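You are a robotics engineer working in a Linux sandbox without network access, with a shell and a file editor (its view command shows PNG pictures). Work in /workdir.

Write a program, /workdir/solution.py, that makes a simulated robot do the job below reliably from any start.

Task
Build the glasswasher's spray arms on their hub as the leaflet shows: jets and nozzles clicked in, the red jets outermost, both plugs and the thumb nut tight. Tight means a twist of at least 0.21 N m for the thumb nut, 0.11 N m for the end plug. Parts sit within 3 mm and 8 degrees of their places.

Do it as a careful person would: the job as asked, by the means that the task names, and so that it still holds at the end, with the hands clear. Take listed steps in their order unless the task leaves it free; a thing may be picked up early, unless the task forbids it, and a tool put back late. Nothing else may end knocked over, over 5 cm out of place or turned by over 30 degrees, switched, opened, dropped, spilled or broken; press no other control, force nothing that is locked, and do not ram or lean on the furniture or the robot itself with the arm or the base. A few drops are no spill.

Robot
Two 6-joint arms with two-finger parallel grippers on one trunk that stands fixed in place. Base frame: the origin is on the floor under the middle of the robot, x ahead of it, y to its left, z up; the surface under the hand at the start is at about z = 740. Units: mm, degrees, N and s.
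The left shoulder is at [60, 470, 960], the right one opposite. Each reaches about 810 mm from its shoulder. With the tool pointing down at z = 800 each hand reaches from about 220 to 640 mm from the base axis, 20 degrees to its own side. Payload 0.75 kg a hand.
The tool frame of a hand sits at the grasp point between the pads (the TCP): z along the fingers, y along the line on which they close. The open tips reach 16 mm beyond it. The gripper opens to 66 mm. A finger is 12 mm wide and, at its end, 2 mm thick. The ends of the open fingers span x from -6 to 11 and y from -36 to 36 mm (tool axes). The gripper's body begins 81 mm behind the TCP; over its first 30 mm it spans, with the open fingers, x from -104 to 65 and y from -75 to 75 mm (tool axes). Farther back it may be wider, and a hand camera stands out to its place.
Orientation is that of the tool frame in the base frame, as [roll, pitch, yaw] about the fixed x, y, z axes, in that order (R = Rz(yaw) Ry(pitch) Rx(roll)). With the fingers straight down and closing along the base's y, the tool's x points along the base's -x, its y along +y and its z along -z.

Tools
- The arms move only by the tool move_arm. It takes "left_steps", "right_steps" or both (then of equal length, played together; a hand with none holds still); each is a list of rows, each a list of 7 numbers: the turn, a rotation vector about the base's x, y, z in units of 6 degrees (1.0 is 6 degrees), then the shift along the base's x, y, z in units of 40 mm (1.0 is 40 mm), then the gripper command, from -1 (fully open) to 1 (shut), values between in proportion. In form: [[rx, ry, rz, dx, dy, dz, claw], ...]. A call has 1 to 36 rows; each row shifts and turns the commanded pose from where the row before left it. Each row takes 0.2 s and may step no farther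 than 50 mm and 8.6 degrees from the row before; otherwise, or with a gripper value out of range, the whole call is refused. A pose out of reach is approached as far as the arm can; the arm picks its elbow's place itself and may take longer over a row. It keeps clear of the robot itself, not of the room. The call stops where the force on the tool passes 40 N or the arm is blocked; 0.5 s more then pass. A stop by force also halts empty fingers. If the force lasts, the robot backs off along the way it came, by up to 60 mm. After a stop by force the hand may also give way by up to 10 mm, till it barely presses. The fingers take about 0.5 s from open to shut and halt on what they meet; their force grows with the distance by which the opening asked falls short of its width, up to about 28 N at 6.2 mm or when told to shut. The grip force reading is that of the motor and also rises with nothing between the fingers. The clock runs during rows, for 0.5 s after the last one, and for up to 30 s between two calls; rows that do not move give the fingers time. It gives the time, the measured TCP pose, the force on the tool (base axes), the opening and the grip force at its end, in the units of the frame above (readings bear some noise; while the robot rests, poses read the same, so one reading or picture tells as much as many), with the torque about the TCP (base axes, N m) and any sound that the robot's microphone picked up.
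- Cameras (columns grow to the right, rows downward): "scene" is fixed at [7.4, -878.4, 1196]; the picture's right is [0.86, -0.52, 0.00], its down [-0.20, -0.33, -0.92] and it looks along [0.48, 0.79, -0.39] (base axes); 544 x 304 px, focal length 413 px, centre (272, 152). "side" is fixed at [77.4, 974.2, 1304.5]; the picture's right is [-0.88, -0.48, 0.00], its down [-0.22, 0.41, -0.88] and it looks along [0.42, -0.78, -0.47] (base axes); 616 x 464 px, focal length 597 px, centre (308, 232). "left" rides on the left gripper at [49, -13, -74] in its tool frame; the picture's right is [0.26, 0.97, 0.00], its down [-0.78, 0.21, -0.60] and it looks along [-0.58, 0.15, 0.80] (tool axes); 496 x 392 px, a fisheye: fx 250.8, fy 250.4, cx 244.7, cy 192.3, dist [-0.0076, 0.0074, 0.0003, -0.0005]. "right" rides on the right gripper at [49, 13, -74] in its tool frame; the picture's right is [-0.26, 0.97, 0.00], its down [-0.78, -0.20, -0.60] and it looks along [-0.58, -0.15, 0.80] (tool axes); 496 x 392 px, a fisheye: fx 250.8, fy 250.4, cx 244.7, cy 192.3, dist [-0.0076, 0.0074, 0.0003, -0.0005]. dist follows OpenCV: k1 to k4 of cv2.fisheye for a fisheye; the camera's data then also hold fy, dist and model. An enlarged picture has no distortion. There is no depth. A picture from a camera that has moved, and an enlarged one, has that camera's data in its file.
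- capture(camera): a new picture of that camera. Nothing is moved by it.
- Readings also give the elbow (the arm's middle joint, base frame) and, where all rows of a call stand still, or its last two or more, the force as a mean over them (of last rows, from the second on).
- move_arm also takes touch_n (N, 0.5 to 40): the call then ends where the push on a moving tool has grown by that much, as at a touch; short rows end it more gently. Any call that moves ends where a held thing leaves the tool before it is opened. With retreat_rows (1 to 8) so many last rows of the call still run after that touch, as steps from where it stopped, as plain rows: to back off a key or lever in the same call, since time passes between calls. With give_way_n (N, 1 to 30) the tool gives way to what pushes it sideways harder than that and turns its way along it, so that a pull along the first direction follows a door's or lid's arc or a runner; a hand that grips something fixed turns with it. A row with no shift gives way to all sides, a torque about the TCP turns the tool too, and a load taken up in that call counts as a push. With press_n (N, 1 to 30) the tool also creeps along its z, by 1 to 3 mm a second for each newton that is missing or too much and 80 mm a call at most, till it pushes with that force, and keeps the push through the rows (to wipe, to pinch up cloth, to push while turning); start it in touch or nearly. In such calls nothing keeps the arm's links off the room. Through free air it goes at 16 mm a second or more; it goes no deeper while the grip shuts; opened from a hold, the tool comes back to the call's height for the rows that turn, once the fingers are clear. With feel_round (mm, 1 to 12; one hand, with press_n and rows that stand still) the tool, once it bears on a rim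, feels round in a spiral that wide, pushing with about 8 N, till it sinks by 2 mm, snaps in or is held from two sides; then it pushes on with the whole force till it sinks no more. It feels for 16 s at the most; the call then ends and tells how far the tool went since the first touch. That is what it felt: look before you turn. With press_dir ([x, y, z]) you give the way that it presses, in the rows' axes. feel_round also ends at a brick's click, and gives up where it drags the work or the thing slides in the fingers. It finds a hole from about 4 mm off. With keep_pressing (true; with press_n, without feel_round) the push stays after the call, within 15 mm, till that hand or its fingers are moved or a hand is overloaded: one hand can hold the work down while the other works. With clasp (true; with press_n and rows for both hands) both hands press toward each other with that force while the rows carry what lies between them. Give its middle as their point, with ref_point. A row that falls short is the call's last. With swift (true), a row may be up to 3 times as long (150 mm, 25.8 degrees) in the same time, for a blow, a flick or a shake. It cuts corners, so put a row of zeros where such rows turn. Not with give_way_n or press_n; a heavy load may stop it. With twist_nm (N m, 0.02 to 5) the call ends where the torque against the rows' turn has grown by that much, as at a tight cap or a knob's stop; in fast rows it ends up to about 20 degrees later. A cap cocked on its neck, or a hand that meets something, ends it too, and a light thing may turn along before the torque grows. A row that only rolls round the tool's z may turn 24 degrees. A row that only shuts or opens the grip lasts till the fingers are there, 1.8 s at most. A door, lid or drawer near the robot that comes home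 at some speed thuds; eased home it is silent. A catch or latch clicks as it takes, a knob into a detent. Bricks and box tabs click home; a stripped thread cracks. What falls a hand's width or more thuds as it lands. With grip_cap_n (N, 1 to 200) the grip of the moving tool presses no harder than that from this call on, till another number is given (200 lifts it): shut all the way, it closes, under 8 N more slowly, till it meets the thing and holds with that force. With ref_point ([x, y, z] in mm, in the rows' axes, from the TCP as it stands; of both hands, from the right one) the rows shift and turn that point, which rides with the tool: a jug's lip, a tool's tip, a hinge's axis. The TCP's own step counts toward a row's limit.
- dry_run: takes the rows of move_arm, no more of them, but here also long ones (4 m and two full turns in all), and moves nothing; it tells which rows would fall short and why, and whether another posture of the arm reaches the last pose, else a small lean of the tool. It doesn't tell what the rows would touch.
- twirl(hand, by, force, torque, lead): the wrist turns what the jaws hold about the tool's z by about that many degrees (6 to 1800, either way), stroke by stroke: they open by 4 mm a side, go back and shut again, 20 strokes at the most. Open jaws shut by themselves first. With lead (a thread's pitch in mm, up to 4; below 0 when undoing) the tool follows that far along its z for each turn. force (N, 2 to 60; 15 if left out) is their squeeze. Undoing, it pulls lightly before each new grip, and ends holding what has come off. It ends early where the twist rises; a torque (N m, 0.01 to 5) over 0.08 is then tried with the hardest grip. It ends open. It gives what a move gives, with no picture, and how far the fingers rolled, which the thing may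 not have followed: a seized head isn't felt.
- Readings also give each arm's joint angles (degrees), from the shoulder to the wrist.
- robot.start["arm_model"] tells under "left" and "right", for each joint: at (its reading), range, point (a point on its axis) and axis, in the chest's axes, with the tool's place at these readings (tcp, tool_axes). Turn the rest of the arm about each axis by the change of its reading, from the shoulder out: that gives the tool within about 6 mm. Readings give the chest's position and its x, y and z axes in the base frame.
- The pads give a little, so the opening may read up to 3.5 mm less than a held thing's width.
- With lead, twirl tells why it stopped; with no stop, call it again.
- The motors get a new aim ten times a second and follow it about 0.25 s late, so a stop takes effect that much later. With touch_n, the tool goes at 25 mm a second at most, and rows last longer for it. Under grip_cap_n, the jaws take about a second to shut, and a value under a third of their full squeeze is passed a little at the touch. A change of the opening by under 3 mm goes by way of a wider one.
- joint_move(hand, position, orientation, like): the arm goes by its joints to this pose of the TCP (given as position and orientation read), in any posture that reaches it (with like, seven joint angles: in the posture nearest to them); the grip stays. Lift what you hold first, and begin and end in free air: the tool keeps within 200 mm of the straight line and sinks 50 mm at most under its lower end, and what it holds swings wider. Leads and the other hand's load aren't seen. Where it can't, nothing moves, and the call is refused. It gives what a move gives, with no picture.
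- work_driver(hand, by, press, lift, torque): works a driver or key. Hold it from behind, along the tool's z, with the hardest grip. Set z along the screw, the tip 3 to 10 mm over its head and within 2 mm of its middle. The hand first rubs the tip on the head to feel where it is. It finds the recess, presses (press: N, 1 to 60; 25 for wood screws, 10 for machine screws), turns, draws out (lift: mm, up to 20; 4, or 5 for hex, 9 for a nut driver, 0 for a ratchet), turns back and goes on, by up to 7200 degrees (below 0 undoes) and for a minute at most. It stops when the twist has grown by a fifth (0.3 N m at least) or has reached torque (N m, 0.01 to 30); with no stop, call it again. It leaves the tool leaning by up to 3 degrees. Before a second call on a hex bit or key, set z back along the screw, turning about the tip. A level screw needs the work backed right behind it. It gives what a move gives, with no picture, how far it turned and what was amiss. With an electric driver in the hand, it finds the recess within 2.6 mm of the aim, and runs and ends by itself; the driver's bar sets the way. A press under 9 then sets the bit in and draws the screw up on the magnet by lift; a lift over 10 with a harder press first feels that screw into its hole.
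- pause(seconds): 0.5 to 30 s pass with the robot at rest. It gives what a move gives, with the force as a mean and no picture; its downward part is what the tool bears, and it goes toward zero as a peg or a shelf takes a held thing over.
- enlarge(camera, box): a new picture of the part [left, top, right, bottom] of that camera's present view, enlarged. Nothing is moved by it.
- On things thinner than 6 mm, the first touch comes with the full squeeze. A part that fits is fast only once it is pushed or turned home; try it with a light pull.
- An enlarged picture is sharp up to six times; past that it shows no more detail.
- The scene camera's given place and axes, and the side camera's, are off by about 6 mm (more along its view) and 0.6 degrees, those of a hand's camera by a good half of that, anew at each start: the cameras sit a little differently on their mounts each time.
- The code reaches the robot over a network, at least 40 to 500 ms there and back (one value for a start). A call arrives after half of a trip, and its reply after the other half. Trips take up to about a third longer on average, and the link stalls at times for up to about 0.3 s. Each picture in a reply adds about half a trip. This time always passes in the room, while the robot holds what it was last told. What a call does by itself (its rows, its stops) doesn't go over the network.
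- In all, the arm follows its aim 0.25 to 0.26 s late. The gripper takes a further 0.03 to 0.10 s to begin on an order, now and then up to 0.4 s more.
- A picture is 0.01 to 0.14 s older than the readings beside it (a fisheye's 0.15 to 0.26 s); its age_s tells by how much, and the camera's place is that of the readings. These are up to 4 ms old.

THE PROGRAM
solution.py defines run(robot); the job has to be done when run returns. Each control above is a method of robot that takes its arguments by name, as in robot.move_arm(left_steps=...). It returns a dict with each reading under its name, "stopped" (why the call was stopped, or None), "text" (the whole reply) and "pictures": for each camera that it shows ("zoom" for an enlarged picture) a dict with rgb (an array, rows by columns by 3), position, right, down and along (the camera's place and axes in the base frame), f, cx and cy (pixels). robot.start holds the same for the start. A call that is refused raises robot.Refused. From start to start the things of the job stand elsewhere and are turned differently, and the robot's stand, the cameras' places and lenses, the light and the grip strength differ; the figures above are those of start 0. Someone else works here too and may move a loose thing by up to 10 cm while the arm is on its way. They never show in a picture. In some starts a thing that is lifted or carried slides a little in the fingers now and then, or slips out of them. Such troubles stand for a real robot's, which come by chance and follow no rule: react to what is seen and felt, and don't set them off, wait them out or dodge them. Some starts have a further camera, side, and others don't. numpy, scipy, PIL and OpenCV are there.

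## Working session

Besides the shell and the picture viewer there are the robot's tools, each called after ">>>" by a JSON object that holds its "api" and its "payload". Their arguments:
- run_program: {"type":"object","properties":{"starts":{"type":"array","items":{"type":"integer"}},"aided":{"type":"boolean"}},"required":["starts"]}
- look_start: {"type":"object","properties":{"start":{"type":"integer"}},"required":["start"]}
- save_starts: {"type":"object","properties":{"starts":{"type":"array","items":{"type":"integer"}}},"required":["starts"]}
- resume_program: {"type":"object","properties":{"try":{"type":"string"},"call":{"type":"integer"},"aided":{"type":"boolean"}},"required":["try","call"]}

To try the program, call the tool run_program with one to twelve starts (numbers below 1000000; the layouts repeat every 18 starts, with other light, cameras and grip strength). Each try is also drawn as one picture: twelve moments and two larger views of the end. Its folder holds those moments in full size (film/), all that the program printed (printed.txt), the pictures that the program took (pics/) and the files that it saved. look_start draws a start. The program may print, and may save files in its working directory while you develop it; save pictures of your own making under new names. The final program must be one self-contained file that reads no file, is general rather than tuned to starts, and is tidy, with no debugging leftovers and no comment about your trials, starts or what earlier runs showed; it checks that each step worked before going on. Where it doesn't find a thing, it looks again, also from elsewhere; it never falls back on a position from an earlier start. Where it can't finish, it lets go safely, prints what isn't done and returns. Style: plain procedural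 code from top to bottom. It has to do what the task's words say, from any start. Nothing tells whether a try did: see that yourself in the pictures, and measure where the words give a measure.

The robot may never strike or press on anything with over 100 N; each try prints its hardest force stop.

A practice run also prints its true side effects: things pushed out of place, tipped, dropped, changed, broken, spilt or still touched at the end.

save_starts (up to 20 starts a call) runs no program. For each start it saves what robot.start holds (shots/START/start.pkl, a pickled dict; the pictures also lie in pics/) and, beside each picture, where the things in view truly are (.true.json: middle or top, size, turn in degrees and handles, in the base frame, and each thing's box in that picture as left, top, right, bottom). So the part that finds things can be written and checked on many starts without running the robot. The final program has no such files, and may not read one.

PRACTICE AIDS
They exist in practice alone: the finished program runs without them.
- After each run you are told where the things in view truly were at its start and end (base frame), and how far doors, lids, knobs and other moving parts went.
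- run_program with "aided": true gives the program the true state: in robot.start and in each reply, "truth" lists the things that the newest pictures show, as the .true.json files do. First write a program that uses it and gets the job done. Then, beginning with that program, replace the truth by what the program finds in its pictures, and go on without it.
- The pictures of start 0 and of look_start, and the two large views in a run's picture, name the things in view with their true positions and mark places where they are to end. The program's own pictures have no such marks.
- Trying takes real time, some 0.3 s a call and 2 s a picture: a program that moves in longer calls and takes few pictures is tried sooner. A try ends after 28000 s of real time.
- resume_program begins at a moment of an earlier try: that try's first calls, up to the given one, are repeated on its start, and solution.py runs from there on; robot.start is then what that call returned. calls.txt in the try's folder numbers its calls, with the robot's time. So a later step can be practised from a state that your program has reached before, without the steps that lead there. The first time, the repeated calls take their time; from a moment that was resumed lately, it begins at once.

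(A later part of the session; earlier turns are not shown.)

```bash
cd /workdir; ls; ls dev dev/src; cat dev/mk.sh dev/mkfinal.sh; cat dev/resume.txt; wc -l solution.py dev/src/*
```

```text
__pycache__
dev
pics
runs
shots
solution.py
start0
dev:
ba.py
ba2.py
ba3.py
ba_009_start0.pkl
ba_009_start1.pkl
ba_009_start2.pkl
cov.py
e1.py
e2.py
e3.py
e4.py
e5.py
e6.py
ed.py
err0.py
final.py
fr.py
g.py
kin.py
l.sh
lag.py
ld.py
leaf.png
lib0.py
m_scene_0.png
m_scene_1.png
m_side_0.png
m_side_1.png
mk.sh
mkfinal.sh
mnt.py
mont.py
o.png
o1.png
plan.txt
plot.py
resume.txt
s.py
src
src_028
src_029
src_033
src_035
src_036
st.py
t_all.py
t_cal.py
t_cal2.py
t_cal3.py
t_dim.py
t_dim2.py
t_draw.py
t_fin.py
t_find.py
t_k.py
t_lag.py
t_lag2.py
t_lag3.py
t_lag4.py
t_ly.py
t_m.py
t_mem.py
t_noz.py
t_nut.py
t_o.py
t_plan.py
t_plug.py
t_scr.py
t_v.py
t_x.py
v.py
x1.py
x2.py
x3.py
x4.py
x5.py
x6.py
x7.py
x8.py
x9.py
y1.py
z0.png
z1.png
z2.png

dev/src:
a_base.py
b_calib.py
c_fit.py
d_things.py
dbg.py
e_find.py
f_plan.py
g_act.py
h_moves.py
i_hub.py
j_see.py
k_do.py
#!/bin/bash
# mk.sh X : solution = sources + dbg + dev/X.py
cd /workdir; cat dev/src/[a-y]_*.py dev/src/dbg.py dev/$1.py > solution.py; python3 -m py_compile solution.py && wc -l solution.py
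#!/bin/bash
# the clean, self-contained program
cd /workdir; cat dev/src/[a-y]_*.py dev/final.py | grep -v '#DBG' > solution.py; python3 -m py_compile solution.py && wc -l solution.py
033_start41/cp_17.pkl
  2471 solution.py
   377 dev/src/a_base.py
    63 dev/src/b_calib.py
   222 dev/src/c_fit.py
   190 dev/src/d_things.py
    70 dev/src/dbg.py
   181 dev/src/e_find.py
   186 dev/src/f_plan.py
    92 dev/src/g_act.py
   156 dev/src/h_moves.py
    71 dev/src/i_hub.py
   245 dev/src/j_see.py
   606 dev/src/k_do.py
  4930 total
```

```bash
cd /workdir; cat dev/src/a_base.py dev/src/dbg.py dev/y1.py dev/final.py
```

```text
"""Builds the glasswasher's spray arms on their hub, in the order of the leaflet."""
from types import SimpleNamespace as Record

import cv2
import numpy as np
from scipy.fft import fft2, ifft2
from scipy.ndimage import gaussian_filter1d
from scipy.sparse import coo_matrix
from scipy.sparse.csgraph import dijkstra
from scipy.spatial import cKDTree
from scipy.spatial.transform import Rotation

HANDS = ("left", "right")
TABLE = 740.0
UP = np.array([0.0, 0.0, 1.0])
world = Record()


# ---------------------------------------------------------------- geometry

def turn(vector):
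    """Rotation matrices of rotation vectors given in degrees."""
    vector = np.asarray(vector, float)
    return Rotation.from_rotvec(vector.reshape(-1, 3), degrees=True).as_matrix().reshape(vector.shape + (3,))


def turn_of(matrix):
    return Rotation.from_matrix(matrix).as_rotvec(degrees=True)


def about(axis, degrees):
    """Rotation matrices about the x (0), y (1) or z (2) axis."""
    angle = np.radians(degrees)
    matrix = np.zeros(np.shape(angle) + (3, 3))
    i, j = (axis + 1) % 3, (axis + 2) % 3
    matrix[..., axis, axis] = 1
    matrix[..., i, i] = matrix[..., j, j] = np.cos(angle)
    matrix[..., j, i] = np.sin(angle)
    matrix[..., i, j] = -np.sin(angle)
    return matrix


def norm(vector):
    return np.sqrt((np.asarray(vector, float) ** 2).sum(-1))


def unit(vector):
    return vector / (norm(vector)[..., None] + 1e-12)


def apply(matrix, vector):
    return (matrix @ np.asarray(vector, float)[..., None])[..., 0]


def inverse(matrix):
    return np.swapaxes(matrix, -1, -2)


def wrap(degrees, period=360):
    return (degrees + period / 2) % period - period / 2


def bearing(vector):
    return np.degrees(np.arctan2(vector[..., 1], vector[..., 0]))


def angle_between(first, second):
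    return np.degrees(np.arccos(np.clip((first * second).sum(-1), -1, 1)))


def tilt_of(direction):
    return angle_between(direction, UP)


def heading(degrees):
    return about(2, degrees)[..., 0]


def grid(*axes):
    """All combinations of the given values, one to a row."""
    return np.stack(np.meshgrid(*axes, indexing="ij"), -1).reshape(-1, len(axes)).astype(float)


# ---------------------------------------------------------------- kinematics

UPPER_ARM, FOREARM, HAND_LENGTH = 305.94, 300.0, 200.0
FINGERTIP = np.array([2.9, 0.0, 16.4])
STIFFNESS = np.array([1.2, 2.5, 2.4, 1.0, 1.0, 0.35])  # N m for each degree
FINGERS_DOWN = np.diag([-1.0, 1.0, -1.0])
JOINT_LOW = np.array([-150, -60, 15, -165, 9, -168.0])
JOINT_HIGH = np.array([150, 81, 150, 165, 121, 168.0])
COMMAND_RANGE = (JOINT_LOW - 5, JOINT_HIGH + [5, -0.5, 5, 5, 4, 5])


def tool_axes(yaw, lean=0.0, roll=0.0):
    """The tool faces yaw, its fingers reach out that way by lean, and it is rolled sideways."""
    return about(2, yaw) @ about(0, roll) @ about(1, -np.asarray(lean)) @ FINGERS_DOWN


def elbow_and_wrist(hand, joints):
    swing, upper, fore = about(2, joints[..., 0]), joints[..., 1], joints[..., 1] + joints[..., 2]
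    elbow = hand.shoulder + UPPER_ARM * (swing @ about(1, upper))[..., 2]
    return elbow, elbow + FOREARM * (swing @ about(1, fore))[..., 2]


def pose_of(hand, joints):
    axes = (about(2, joints[..., 0]) @ about(1, joints[..., 1] + joints[..., 2]) @ about(2, joints[..., 3])
            @ about(1, joints[..., 4]) @ about(2, joints[..., 5]))
    return elbow_and_wrist(hand, joints)[1] + HAND_LENGTH * axes[..., 2], axes


def joints_of(hand, place, axes):
    wrist = place - HAND_LENGTH * axes[..., 2] - hand.shoulder
    cosine = (norm(wrist) ** 2 - UPPER_ARM ** 2 - FOREARM ** 2) / (2 * UPPER_ARM * FOREARM)
    bend = np.arccos(np.clip(cosine, -1, 1))
    lift = (np.arctan2(norm(wrist[..., :2]), wrist[..., 2])
            - np.arctan2(FOREARM * np.sin(bend), UPPER_ARM + FOREARM * np.cos(bend)))
    rest = inverse(about(2, bearing(wrist)) @ about(1, np.degrees(lift + bend))) @ axes
    return np.degrees(np.stack([np.radians(bearing(wrist)), lift, bend,
                                np.arctan2(rest[..., 1, 2], rest[..., 0, 2]),
                                np.radians(tilt_of(rest[..., 2])),
                                np.arctan2(rest[..., 2, 1], -rest[..., 2, 0])], -1))


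def joint_margin(hand, joints):
    """Degrees by which true joint angles stay inside the arm's useful range."""
    read = joints - hand.offset
    return np.minimum(read - JOINT_LOW, JOINT_HIGH - read).min(-1)


# ---------------------------------------------------------------- robot calls

def call(name, **arguments):
    reply = getattr(world.robot, name)(**arguments)
    if "left_position" in reply:
        world.reading = reply
    world.heard += " " + str(reply.get("heard", ""))
    debug_call(name, arguments, reply)  #DBG
    return reply


def note_setback(trouble, most):
    """Counts a trouble, and gives up the job once it has come up more than so many times."""
    world.setbacks.append(trouble)
    if world.setbacks.count(trouble) > most:
        raise RuntimeError(trouble)


def reading(hand, name):
    return world.reading[hand.name + "_" + name]


def read_pose(hand):
    angles = reading(hand, "orientation")
    return np.array(reading(hand, "position")), Rotation.from_euler("xyz", angles, degrees=True).as_matrix()


def true_joints(hand):
    return joints_of(hand, *read_pose(hand)) + hand.offset


def true_pose(hand):
    return pose_of(hand, true_joints(hand))


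def camera_axes(picture):
    return Rotation.from_matrix(np.c_[picture["right"], picture["down"], picture["along"]]).as_matrix()


def set_up(robot):
    world.robot, world.reading, world.hands, world.heard = robot, robot.start, [], ""
    world.hub, world.loose, world.fitted, world.done, world.missed, world.setbacks = None, [], {}, set(), [], []
    for name in HANDS:
        shoulder = np.add(robot.start["arm_model"][name]["point"][1], robot.start["chest position"])
        hand = Record(name=name, side=np.sign(shoulder[1]), shoulder=shoulder.round(), offset=np.zeros(6),
                      opening=66.0, span=0.0, held=None, bias=np.zeros(6), failures=[])
        place, axes = read_pose(hand)
        picture = robot.start["pictures"][name]
        hand.given_mount = (axes.T @ (picture["position"] - place), axes.T @ camera_axes(picture))
        hand.mount = hand.given_mount
        hand.lens = lens_of(picture)
        hand.command = joints_of(hand, place, axes)
        world.hands.append(hand)


# ---------------------------------------------------------------- motion

def sag_and_friction(joints):
    """How far each joint hangs below its aim, and how far it trails it, in degrees."""
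    sag = np.zeros(joints.shape) + [0, 0.62, 0.57, 0, -0.18, 0]
    sag[..., 1] += 0.9 * np.sin(np.radians(joints[..., 1]))
    friction = np.zeros(joints.shape) + [0.25, 0, 0.5, 0.19, 0.15, 0.33]
    friction[..., 1] = 0.58 * sag[..., 1]
    return sag, friction


def rows_for(hand, commands):
    places, axes = pose_of(hand, np.vstack([hand.command, commands]))
    claw = np.full((len(commands), 1), np.clip(1 - hand.opening / 33, -1, 1))
    return np.hstack([turn_of(axes[1:] @ inverse(axes[:-1])) / 6, np.diff(places, axis=0) / 40, claw]).tolist()


def play(moves, **options):
    """Sends (hand, commanded joints) pairs of equal length as rows; False if the move was stopped."""
    for first in range(0, len(moves[0][1]), 36):
        rows = {hand.name + "_steps": rows_for(hand, path[first:first + 36]) for hand, path in moves}
        reply = call("move_arm", **rows, **options)
        for hand, path in moves:
            hand.command = path[first:first + 36][-1]
            debug_lag(hand, reply, options)  #DBG
        if reply["stopped"]:
            for hand, _ in moves:
                anchor(hand)
            return False
    return True


def path_lengths(hand, path):
    """Distance along a joint path, in which a degree of turn counts as 5.5 mm."""
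    places, axes = pose_of(hand, path)
    steps = np.maximum(norm(np.diff(places, axis=0)), 5.5 * norm(turn_of(axes[1:] @ inverse(axes[:-1]))))
    return np.r_[0, np.cumsum(steps + 1e-6)]


def along(path, lengths, at):
    return np.stack([np.interp(at, lengths, column) for column in path.T], -1)


def give_under(hand, joints, force):
    """By how many degrees the aim has to lie beyond each soft joint for the fingertips to exert a force."""
    places, axes = pose_of(hand, joints + 0.01 * np.vstack([np.zeros(6), np.eye(6)]))
    tips = places + axes @ FINGERTIP
    return (tips[1:] - tips[0]) @ force / np.radians(10) / STIFFNESS


def paced(hand, waypoints, speed, force):
    """Commands, one to a row, that lead through true joint angles with an easy start and end."""
    path = np.vstack([true_joints(hand), waypoints]) - hand.offset
    path = along(path, np.arange(len(path)), np.linspace(0, len(path) - 1, 6 * len(path)))
    lengths = path_lengths(hand, path)
    for count in range(1, 400):
        steps = np.minimum(speed, np.minimum(np.arange(1, count + 1) * 10.0, np.arange(count, 0, -1) * 7.0 - 3))
        if steps.sum() >= lengths[-1]:
            break
    path = along(path, lengths, np.r_[0, np.cumsum(steps)] / steps.sum() * lengths[-1])
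    sag, friction = sag_and_friction(path[1:])
    sag += hand.bias - give_under(hand, path[len(path) // 2], force)
    commands, lead = path[1:] - sag, np.clip((hand.command - path[0] + sag[0]) / friction[0], -1, 1)
    for row, change in enumerate(np.diff(path, axis=0)):
        lead = np.clip(lead + change / 0.12, -1, 1)
        commands[row] += lead * friction[row]
    return commands


def within_rows(hand, commands):
    """Keeps the commands inside the joints' range and splits any step that is longer than a row may be."""
    path = np.vstack([hand.command, np.clip(commands, *COMMAND_RANGE)])
    while True:
        pieces = np.ceil(np.diff(path_lengths(hand, path)) / 45).astype(int)
        if pieces.max() == 1:
            return path[1:]
        path = np.vstack([path[:1]] + [np.linspace(a, b, n + 1)[1:] for a, b, n in zip(path[:-1], path[1:], pieces)])


def follow(moves, speed=40.0, rest=0, force=np.zeros(3), **options):
    """Leads each hand through its true joint angles at so many mm a row, then rests so many rows."""
    paths = [within_rows(hand, paced(hand, waypoints, speed, force)) for hand, waypoints in moves]
    count = max(map(len, paths)) + rest
    return play([(hand, path[np.minimum(np.arange(count), len(path) - 1)]) for (hand, _), path in zip(moves, paths)],
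                **options)


def anchor(hand):
    """Makes the commanded pose known again, by setting it where the hand rests or, if that is refused, a little higher."""
    read = joints_of(hand, *read_pose(hand))
    for lift in (0, 1, 3, 8):
        hand.command = np.clip(read - sag_and_friction(read)[0], *COMMAND_RANGE) + lift * np.array([0, -1.5, 1.5, 0, 0, 0])
        place, axes = pose_of(hand, hand.command)
        try:
            call("joint_move", hand=hand.name, position=place.tolist(), like=list(reading(hand, "joint angles")),
                 orientation=Rotation.from_matrix(axes).as_euler("xyz", degrees=True).tolist())
            return
        except world.robot.Refused:
            log("ANCHOR REFUSED", traceback.format_exc()[-100:])  #DBG
            hand.command = read


# ---------------------------------------------------------------- cameras

def lens_of(picture):
    height, width = picture["rgb"].shape[:2]
    fisheye = picture.get("model") == "fisheye"
    return Record(focal=np.array([picture["f"], picture.get("fy", picture["f"])]), size=np.array([width, height]),
                  middle=np.array([picture["cx"], picture["cy"]]), dist=picture["dist"] if fisheye else None)


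def distortion(lens, angle):
    return 1 + sum(k * angle ** (2 * i + 2) for i, k in enumerate(lens.dist))


def to_pixels(lens, points):
    """Pixels of points given in the camera's axes."""
    if lens.dist is None:
        return lens.middle + lens.focal * points[..., :2] / np.maximum(points[..., 2:], 1e-3)
    radius = norm(points[..., :2]) + 1e-9
    angle = np.arctan2(radius, points[..., 2])
    return lens.middle + lens.focal * points[..., :2] * (angle * distortion(lens, angle) / radius)[..., None]


def to_rays(lens, pixels):
    flat = (pixels - lens.middle) / lens.focal
    if lens.dist is None:
        return unit(np.concatenate([flat, np.ones(flat.shape[:-1] + (1,))], -1))
    angle = radius = norm(flat)[..., None] + 1e-9
    for _ in range(3):
        angle = radius / distortion(lens, angle)
    return np.concatenate([np.sin(angle) * flat / radius, np.cos(angle)], -1)


def camera_pose(hand, place, axes):
    return place + apply(axes, hand.mount[0]), axes @ hand.mount[1]


def locate_view(view):
    view.tool = pose_of(view.hand, view.joints + view.hand.offset)
    view.place, view.axes = camera_pose(view.hand, *view.tool)


def project(view, points):
    return to_pixels(view.lens, (points - view.place) @ view.axes)


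def rays(view, pixels):
    return to_rays(view.lens, np.asarray(pixels, float)) @ view.axes.T


def take_view(hand, box=None):
    """A picture of the hand's camera, enlarged if a box is given, with the camera's true pose."""
    if box is None:
        reply = call("capture", camera=hand.name)
    else:
        reply = call("enlarge", camera=hand.name, box=[float(value) for value in box])
    picture = next(iter(reply["pictures"].values()))
    axes = camera_axes(picture) @ hand.given_mount[1].T
    view = Record(hand=hand, rgb=picture["rgb"], lens=lens_of(picture), opening=reading(hand, "opening"),
                  joints=joints_of(hand, picture["position"] - axes @ hand.given_mount[0], axes))
    locate_view(view)
    debug_view(view, reply)  #DBG
    return view


# ---------------------------------------------------------------- the gripper

FINGER = [(16.4, -2.1, 7.9, 0.1, 1.7), (-24, -16.5, 16, 4, 19.5), (-45, -24, 27, 6, 26), (-81, -30, 28, 0, 30)]


def finger_sections(opening, margin=0.0):
    """Corners of both fingers' cross-sections in the tool's axes, by finger and section."""
    return np.array([[[(x, side * (opening / 2 + y), z + margin) for x in (back - margin, front + margin)
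                       for y in (inner - margin, outer + margin)] for z, back, front, inner, outer in FINGER]
                     for side in (-1, 1)])


def clear_of_fingers(view, margin):
    """A mask of the picture without the lens's dark rim, the gripper and so many mm round the fingers."""
    width, height = view.lens.size
    lines = to_rays(view.lens, grid(np.arange(1, height, 4), np.arange(1, width, 4))[:, ::-1])
    clear = (lines[:, 2] > 0.52) & (lines @ view.hand.mount[1][2] > 0.34)
    mask = cv2.resize(np.uint8(255) * clear.reshape(-1, (width + 2) // 4), (width, height), interpolation=cv2.INTER_NEAREST)
    mask[:3], mask[-3:], mask[:, :3], mask[:, -3:] = 0, 0, 0, 0
    for finger in finger_sections(view.opening, margin):
        for corners in np.hstack([finger[:-1], finger[1:]]):
            points = corners[:, None] + np.linspace(0, 1, 9)[:, None, None, None] * (corners - corners[:, None])
            local = (points.reshape(-1, 3) - view.hand.mount[0]) @ view.hand.mount[1]
            pixels = np.clip(to_pixels(view.lens, local[local[:, 2] > 1]), -2e4, 2e4)
            cv2.fillConvexPoly(mask, cv2.convexHull(pixels.round().astype(np.int32)), 0)
    return mask
import pickle, time, traceback, os
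np.set_printoptions(precision=1, suppress=True, linewidth=200)
DBG = Record(views=[], file=None, truth={}, on=True, t0=time.time())
def log(*a):
    if not DBG.on: return
    if DBG.file is None: DBG.file = open('log.txt', 'w')
    a = [round(float(x), 2) if isinstance(x, (float, np.floating)) else x for x in a]
    print('%6.1f' % world.reading.get('time', 0), *a, file=DBG.file, flush=True)
def plain(x):
    return x
def debug_view(view, reply):
    view.number = len(DBG.views)
    d = {k: v for k, v in vars(view).items() if k not in ('hand', 'rgb')}
    d.update(hand=view.hand.name, truth=reply.get('truth'), time=world.reading['time'], held=getattr(view.hand.held, 'kind', None))
    DBG.views.append(d); os.makedirs('views',exist_ok=True); cv2.imwrite(f'views/{view.number}.png',view.rgb)
def debug_save():
    hands = [{k: v for k, v in vars(h).items() if k in ('name', 'side', 'shoulder', 'offset', 'given_mount', 'mount', 'lens')} for h in world.hands]
    pickle.dump(dict(views=DBG.views, hands=hands, extra=getattr(DBG, 'extra', None)), open('log.pkl', 'wb'))
def guarded(fn, robot):
    try: fn(robot)
    except Exception:
        log(traceback.format_exc()); print(traceback.format_exc()[-400:])
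    finally:
        log('cpu', time.process_time(), 'MB', __import__('resource').getrusage(0).ru_maxrss//1024, 'wall', time.time() - DBG.t0); debug_save()


TRUE_NAME={'hub':'spray arm hub','blue jet':'wash jet','red jet':'drive jet','nozzle':'rinse nozzle'}
def gauge(things,T):
    "rigid 2D map from truth to my frame, and the residuals"
    A=[];B=[];N=[]
    for t in T:
        c=[p for p in things if TRUE_NAME.get(p.kind,p.kind)==t['name']]
        if not c: N.append(t['name']+' MISSING'); continue
        mid=lambda p:p.place+p.shape.height/2*p.axes[:,2]
        p=min(c,key=lambda p:norm(mid(p)-t['centre']))
        if norm(mid(p)-t['centre'])>30: N.append(t['name']+' WRONG'); continue
        A.append(t['centre']);B.append(mid(p))
    A=np.array(A,float);B=np.array(B); a=A.mean(0);b=B.mean(0); z=((B-b)[:,0]+1j*(B-b)[:,1])@((A-a)[:,0]-1j*(A-a)[:,1]); R=about(2,np.degrees(np.angle(z)))
    return R,b-R@a,B-b-(A-a)@R.T,N
def start_no(): return int(os.getcwd().split('_start')[-1].split('/')[0].split('_')[0])
def cached_survey(s):
    set_calibration(np.load(f'/workdir/runs/sv{s}/cal.npy'),[])
    L=pickle.load(open(f'/workdir/runs/sv{s}/things.pkl','rb')); T=[new_thing(*a) for a in L]
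    world.trays,world.room,world.table,world.hub,world.loose=T[:3],T[3:6],T[6],T[7],T[8:]; world.leaflet=T[5]; world.fitted={}
    for h,g in zip(world.hands,np.load(f'/workdir/runs/sv{s}/grey.npy')): h.grey=g
DBG.calls=0
def debug_fit(f,views,others):
    for v in views:
        if getattr(v,'number',None) is not None and v.number<len(DBG.views): DBG.views[v.number].setdefault('drawn',[]).append(np.vstack([visible_edges(t,v,f+list(others))[1] for t in f]).astype(np.float32))
def debug_call(name,args,reply):
    DBG.calls+=1
    if reply.get('time',0)>2900: raise TimeoutError('time cap')
    if reply.get('truth'): DBG.truth=reply['truth']
    odd={k:v for k,v in reply.items() if not k.startswith(('left','right','chest')) and 'times;' not in k and 'so far' not in k and k not in('stopped','text','time','pictures','truth')}
    if reply['stopped'] or odd: log('      ',name,reply['stopped'] or '',odd or '')
def checkpoint(tag):
    log('CHECKPOINT',tag,'call',DBG.calls)
    d={k:v for k,v in vars(world).items() if k not in('robot',)}; d['reading']={k:v for k,v in world.reading.items() if k!='pictures'}
    pickle.dump((d,DBG.calls),open(f'cp_{tag}.pkl','wb'))
def restore(robot):
    "dev/resume.txt names a checkpoint"
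    if robot.start['time']<.01: return False
    d,DBG.calls=pickle.load(open('/workdir/runs/'+open('/workdir/dev/resume.txt').read().strip(),'rb')); vars(world).update(d); world.robot=robot
    for t in world.loose+list(world.fitted.values())+[world.hub]: t.shape=SHAPES[t.kind]; t.proud=getattr(t,"proud",0.); t.turned=getattr(t,"turned",0.); t.looks=getattr(t,"looks",0)
    world.done=d.get('done',set(range(world.next))); world.missed=d.get('missed',[]); world.setbacks=d.get('setbacks',[])
    for h in world.hands: h.bias=getattr(h,'bias',np.zeros(6)); h.span=getattr(h,'span',0.); h.failures=getattr(h,'failures',[])
    return True
DBG.extra=[]
def debug_lag(hand,reply,options):
    if not options and not reply['stopped']: DBG.extra.append(dict(hand=hand.name,cmd=hand.command.copy(),q=joints_of(hand,*read_pose(hand)),F=reading(hand,'force'),M=reading(hand,'moment'),t=reply['time'],held=getattr(hand.held,'kind',None),bias=hand.bias.copy()))

def main(robot):
    if not restore(robot):
        set_up(robot); world.next=-1
        for hand in world.hands: anchor(hand)
        survey()
        checkpoint('survey')
    if world.next<0: prepare_site(); world.next=0; checkpoint('site')
    build()
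    for hand in world.hands: park(hand)
    print('ALL DONE'); log('ALL DONE')
def run(robot): guarded(main,robot)


def stand_down(hand):
    """Sets down what the hand still holds and takes the hand clear of the work."""
    try:
        if hand.held:
            set_aside(hand)
        park(hand)
    except (RuntimeError, world.robot.Refused) as trouble:
        print(f"The {hand.name} hand could not be cleared: {trouble}")


def run(robot):
    set_up(robot)
    try:
        for hand in world.hands:
            anchor(hand)
        survey()
        prepare_site()
        build()
    except (RuntimeError, robot.Refused) as trouble:
        print(f"Stopped: {trouble}")
    for hand in world.hands if world.hub else ():
        stand_down(hand)
    left_over = [kind for step, (kind, *_) in enumerate(STEPS) if step not in world.done]
    print("Not done: " + ", ".join(left_over) if left_over else "The spray arms are built.")
```

```bash
cd /workdir; sed -n 1,330p dev/src/k_do.py
```

```text
# ---------------------------------------------------------------- taking and leaving parts

def approach(leg):
    """Hovers over the leg's thing and measures it; False if the plan has to be made anew."""
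    hand, thing = leg.hand, leg.part

    def target():
        return handle_of(thing) if leg.slides else thing

    def cost():
        return grip_costs(hand, target(), leg.grip[None], obstacles(thing))[0]

    planned, expected = posed(thing, thing.place, thing.axes), cost()
    place, axes = grip_pose(target(), leg.grip)
    hand.opening = min(66, thing.shape.spread * 2 + 30)
    if not travel(hand, place - (HOVER + 25 * (thing is world.hub)) * axes[:, 2], axes):
        back_off(hand)
        survey()
        return False
    if not inspect(hand, thing) and not (back_off(hand, 30) and inspect(hand, thing)):
        world.missed.append(planned)
        survey()
        return False
    shift, thing.looks = norm(planned.place - thing.place), thing.looks + 1
    return (angle_between(planned.axes[:, 2], thing.axes[:, 2]) < 10
            and (shift < min(2.5 * thing.looks, 8) or shift < 12 and cost() < expected + 1.5))


def reach_in(hand, thing, grip, gap=GAP):
    """Brings the open fingers round a thing, first to just before it; False if they don't get there."""
    place, axes = grip_pose(thing, grip)
    hand.span = grip_width(thing, grip)
    hand.opening = min(66, hand.span + 2 * gap) if hand.span else 0
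    before = np.clip(thing.shape.band[1] - (place + axes @ FINGERTIP - thing.place) @ thing.axes[:, 2], 8, 16) + 6
    return settle(hand, place - before * axes[:, 2], axes, 1.8, 3) and settle(hand, place, axes, 1.4, 2)


def grasp(hand, thing, grip, gap=GAP):
    """Shuts the fingers on a thing; if they don't hold it alone and squarely, they let go and back off."""
    if reach_in(hand, thing, grip, gap) and true_pose(hand)[0][2] < grip_pose(thing, grip)[0][2] + 3.3:
        set_jaws(hand, 0)
        log("  grip", reading(hand, "opening"), reading(hand, "gripper_force"))  #DBG
        if is_gripped(hand):
            return True
        set_jaws(hand, hand.span + 2 * gap)
    hand.failures.append(grip_pose(thing, grip))
    back_off(hand)
    return False


def take_hold(hand, part, grip):
    """Notes the part as held; the fingers have centred and squared it."""
    place, axes = grip_pose(part, grip)
    miss = axes.T @ (true_pose(hand)[0] - place) * [1, 0, 1]
    place, axes = grip_pose(part, np.r_[grip[:3], 90 * round(grip[3] / 90)])
    note_hold(hand, part, place + axes @ miss, axes)
    hand.held, hand.source, part.turned, part.looks = part, posed(part, part.place, part.axes), 0.0, 0


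def is_lost(hand, step=None):
    """Whether the part has left the fingers; if so, it is looked for, first at the step's seat if that is near."""
    if reading(hand, "opening") > hand.span / 2:
        return False
    log("LOST", hand.held.kind, true_pose(hand)[0])  #DBG
    part, near = hand.held, step is not None and norm(seat_offset(step, held_pose(hand))) < 45
    hand.held = None
    call("pause", seconds=2)
    back_off(hand, 25)
    if near:
        move_to(part, seat_of(step))
    else:
        survey()
    return True


def let_go(hand):
    part = hand.held
    relax(hand)
    move_to(part, held_pose(hand))
    set_jaws(hand, hand.span + 2 * GAP)
    hand.held = None
    back_off(hand)


def best_release(hand, goal):
    """The cost and the axes of the best way to turn the held part at its goal; a thread needs room to be started."""
    turns = goal.axes @ about(2, np.arange(0, 360, 6 if goal.shape.round else 180))
    costs = pose_costs(hand, *tool_for(hand, goal.place, turns), hand.span + 6, obstacles(hand.held), headroom(goal))
    if goal.kind in TWIST and is_aloft(goal):
        costs = costs + np.mean([np.minimum(np.roll(costs, steps), 12) for steps in range(12)], 0)
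    return costs.min(), turns[costs.argmin()]


def bring_over(hand, goal, height):
    """Carries the held part to so far above its goal and looks how it sits; returns its axes there, or None."""
    for most_turn in (8, 20):
        cost, axes = best_release(hand, goal)
        above = goal.place + height * (goal.axes[:, 2] if goal.axes[2, 2] > 0.5 else UP)
        if cost > 40 or not travel(hand, *tool_for(hand, above, axes)) or not is_gripped(hand):
            return None
        see_held(hand, may_flip=True)
        if norm(turn_of(held_pose(hand).axes @ axes.T)) < most_turn:
            return axes
    return None


def put_down(hand, goal):
    """Sets the held part on the table; False if it is still in the hand."""
    part, axes = hand.held, bring_over(hand, goal, 22)
    if axes is not None and settle(hand, *tool_for(hand, goal.place + 5 * UP, axes), 2, 2):
        glide(hand, *tool_for(hand, goal.place - 2 * UP, axes), 4)
        if not is_lost(hand):
            let_go(hand)
            if not inspect(hand, part):
                survey()
        return True
    return is_lost(hand)


def set_aside(hand):
    """Puts the held part down wherever, and whichever way up, its grip allows."""
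    part = hand.held
    for _ in range(5):
        move_to(part, held_pose(hand))
        others = [other for other in world.loose if other is not part]
        poses = waiting_poses(part, others + keep_out(world.hub.place) * part.shape.round, [hand])
        for tilt in (25, 90, 180) if part.shape.stem else (25, 90) if part.shape.small else (25, 50) * part.shape.round:
            poses += tipped_poses(poses[:2], tilt)
        poses += [] if is_aloft(hand.source) else [(8, hand.source)]
        releases = [(toll + min(tilt_of(pose.axes[:, 2]) / 6, 5), *best_release(hand, pose), pose) for toll, pose in poses]
        if not releases:
            break
        *_, axes, goal = min(releases, key=lambda release: release[0] + release[1])
        log("  aside", goal.place, tilt_of(goal.axes[:, 2]), _)  #DBG
        if put_down(hand, goal):
            return
        hand.failures.append(tool_for(hand, goal.place, axes))
    raise RuntimeError(f"no place was found for the {part.kind}")


def slide(leg):
    """Draws the hub by its boss, or a flat part under the fingertips, over the table."""
    hand, thing, shift = leg.hand, leg.part, (leg.goal.place - leg.part.place) * [1, 1, 0]
    if thing is world.hub:
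        force, ready = 12 * unit(shift), grasp(hand, handle_of(thing), leg.grip, 7)
    else:
        force, ready = 1.5 * unit(shift) - 4 * UP, reach_in(hand, handle_of(thing), leg.grip) or not back_off(hand)
        ready = ready and glide(hand, true_pose(hand)[0] - 3 * UP, true_pose(hand)[1], 4, force=force * UP)
    if not ready:
        return
    (start, axes), origin, count = true_pose(hand), thing.place, int(norm(shift) / 30) + 1
    for index in range(1, count + 5):
        target = start + shift * min(1, index / count)
        if not glide(hand, target, axes, 9, force=force) or thing is world.hub and not is_gripped(hand):
            break
        thing.place = origin + (true_pose(hand)[0] - start) * [1, 1, 0]
        miss = (true_pose(hand)[0] - target) * [1, 1, 0]
        if index >= count and miss @ unit(shift) > -5:
            break
        if thing is world.hub:
            force = force - 0.4 * miss
            force *= min(1, 22 / norm(force))
    relax(hand)
    if thing is world.hub and is_gripped(hand):
        set_jaws(hand, 54)
    back_off(hand, HOVER + 25)
    set_jaws(hand, 66)
    if not inspect(hand, thing, 6):
        survey()
    if thing is not world.hub and norm(thing.place - origin) < 10 or thing.shape.small:
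        hand.failures.append((start, axes))


# ---------------------------------------------------------------- fitting parts

CLICKING = ("red jet", "blue jet", "nozzle")
TWIST = {"end plug": 0.11, "thumb nut": 0.21}  # N m
THREAD = {"end plug": 4.5, "thumb nut": 8.0}  # mm that are screwed down
MOST_TURN = 3600  # degrees within which a part that is on its thread gets tight


def has_clicked():
    """Whether a jet or nozzle was heard to click home in this try, and none to pop out since."""
    return world.heard.rfind("snap") > world.heard.rfind("pop")


def heights_of(step):
    """How far above its seat a part is clear of its carrier, and how far above it the two first fit closely."""
    kind, _, (_, _, height), _ = STEPS[step]
    if SHAPES[kind].stem:
        return SHAPES[kind].stem, SHAPES[kind].stem
    return 152 - height, (54 if height < 54 else 130 if height < 130 else 152) - height


def seat_offset(step, part):
    seat = seat_of(step)
    return (part.place - seat.place) @ seat.axes


def is_at_seat(part, step):
    return norm(seat_offset(step, part)) < 16


def over_seat(hand, step, aim, offset, spin=0.0):
    """The tool's pose that holds the part at this offset from its aim: a shift on its seat and a turn about it."""
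    seat = seat_of(step)
    return tool_for(hand, seat.place + (aim.shift + offset) @ seat.axes.T, seat.axes @ about(2, aim.yaw + spin))


def lower(hand, step, aim, height, push, wiggle=False):
    """Pushes the held part toward a height over its seat, if asked in a small circle.

    Returns the height that it gets to, or infinity if the hand meets hard resistance.
    """
    gap = seat_offset(step, held_pose(hand))[2] - height
    offsets = np.linspace([0, 0, height + gap], [0, 0, height], int(abs(gap) / 15) + 2)[1:]
    if wiggle:
        offsets = height * UP + np.r_[[1.6] * 12, 0][:, None] * heading(np.arange(13) * 45)
    waypoints = joints_of(hand, *over_seat(hand, step, aim, offsets))
    moved = follow([(hand, waypoints)], 1.5 if wiggle else 12 if gap > 20 else 4, force=-push * UP)
    log("    at", height, push, "wiggle" * wiggle, seat_offset(step, held_pose(hand)), world.heard.strip(), np.array(reading(hand, "force")))  #DBG
    force = reading(hand, "force")
    return seat_offset(step, held_pose(hand))[2] if moved and force[2] < 18 + push and norm(force[:2]) < 16 else np.inf


def measure_entry(hand, step):
    """Looks at the held part and its carrier; returns its offset from its seat and its tilt."""
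    see_held(hand)
    see_carrier(hand, step, [held_pose(hand)], pushed=True)
    part = held_pose(hand)
    log("    entered?", seat_offset(step, part), "tilt", angle_between(part.axes[:, 2], seat_of(step).axes[:, 2]))  #DBG
    return seat_offset(step, part), angle_between(part.axes[:, 2], seat_of(step).axes[:, 2])


def has_entered(hand, step):
    """Looks whether the held part stands upright and well inside its hole or on its stud."""
    offset, tilt = measure_entry(hand, step)
    depth, most_tilt = (0.5 if norm(offset[:2]) < 1.3 else 1.8, 10) if hand.held.kind in CLICKING else (3.3, 7)
    return offset[2] < heights_of(step)[1] - depth and tilt < most_tilt


def has_caught(hand, step, aim):
    """Lifts the held part a little and looks whether its carrier comes along; if so, lets both down again."""
    entry = heights_of(step)[1]
    lower(hand, step, aim, entry + 4, 0)
    if not is_gripped(hand) or measure_entry(hand, step)[0][2] > entry - 1:
        return False
    log("    CAUGHT")  #DBG
    follow_carriers()
    return np.isfinite(lower(hand, step, aim, THREAD[hand.held.kind], 0))


def sinks(hand, step, aim, height, enough, pushes):
    """Lowers the held part toward a height, with one push after the other, till it is low enough or blocked."""
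    for push in pushes:
        reached = lower(hand, step, aim, height - (push > 0), push, wiggle=push == 3)
        if reached < enough or np.isinf(reached):
            break
    return reached < enough


def slip_over(hand, step, aim):
    """Lets the held part down the spindle: first over the place where the two fit closely, then home."""
    entry = heights_of(step)[1]
    return sinks(hand, step, aim, entry - 9, entry - 3, (0, 2, 3)) and sinks(hand, step, aim, 0, 2.2, (0, 2, 3, 7))


def click_in(hand, step, aim):
    """Pushes the held part into its hole till it clicks; the arm tilts under the push, so it is measured anew."""
    for push, wiggle in ((0, False), (3, False), (3, True), (6, False), (8, False), (11, False)):
        blocked = push > 3 and not has_entered(hand, step) or np.isinf(lower(hand, step, aim, 0, push, wiggle))
        if blocked or has_clicked():
            return has_clicked()
    return has_entered(hand, step)


def start_thread(hand, step, aim):
    """Sets the held part on its thread and gives it a first part of a turn, so that it stands by itself."""
    if np.isinf(lower(hand, step, aim, 3, 0)) or np.isinf(lower(hand, step, aim, 3, 1.5)):
        return False
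    if not (any(np.isfinite(lower(hand, step, aim, 3, push, True)) and has_entered(hand, step) for push in (1.5, 3))
            or has_caught(hand, step, aim)):
        return False
    places, axes = over_seat(hand, step, aim, seat_offset(step, held_pose(hand)) * UP, -np.arange(0, 91, 10))
    costs = pose_costs(hand, places, axes, hand.span + 6, obstacles(hand.held), 5)
    count = max(1, np.argmax(np.r_[costs > 10, True]))
    log("    thread start", 10 * count - 10)  #DBG
    follow([(hand, joints_of(hand, places[:count], axes[:count]))], 30, force=-1.0 * UP, twist_nm=0.15)
    return True


def is_seated(hand, step, part):
    """Looks whether the part sits upright on its carrier, and notes how far it stands proud."""
    see_carrier(hand, step, [part])
    seat = seat_of(step)
    guess = unspun(posed(part, seat.place + part.proud * seat.axes[:, 2], seat.axes), part.axes) if part.shape.round else part
    views, others = [look(hand, middle_of(guess), min(35 + 4 * part.shape.spread, 300))], [world.hub, *world.fitted.values()]
    for spread in ([1.2, 1.2, 2.5, 2, 2, 0], [3, 3, 3, 7, 7, 0]) if part.shape.small else ([2, 2, 2, 1, 1, 2 * (not part.shape.round)],):
        result = fit(guess, views, spread, seat.axes, others, tries=int(200 * spread[0]) + 200)
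        if result.support > 0.5:
            break
    offset, tilt = seat_offset(step, result), angle_between(result.axes[:, 2], seat.axes[:, 2])
    log("  seated?", step, "v", len(DBG.views) - 1, offset, "tilt", tilt, "sup", result.support, "toll", bore_toll(result, views[0]))  #DBG
    aside, highest = (6, heights_of(step)[1] + 1.5) if part.kind in TWIST else (3.5, heights_of(step)[1] - 2 if part.shape.stem else 3.5)
    if result.support - bore_toll(result, views[0]) < 0.35 or norm(offset[:2]) > aside or tilt > 7 or not -6 < offset[2] < highest:
        return False
    move_to(part, result)
    part.proud = np.clip(offset[2], 0, THREAD.get(part.kind, 3))
    return True


def list_as_fitted(step, part):
    world.loose = [other for other in world.loose if other is not part]
    part.axes = part.axes @ about(2, 180 * (part.axes[:, 0] @ seat_of(step).axes[:, 0] < 0))
    world.fitted[step] = part


def note_fit(hand, step, part):
    """Lists the part as fitted if it sits on its carrier, else as loose; True if it sits there.

    A part that was just heard to click does; one that went round and round without getting tight doesn't.
    """
    world.loose = [other for other in world.loose if other is not part] + [part]
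    world.fitted.pop(step, None)
    if part.turned < MOST_TURN and is_seated(hand, step, part) or part.kind in CLICKING and has_clicked():
        list_as_fitted(step, part)
    return step in world.fitted


def vantage(hand):
```

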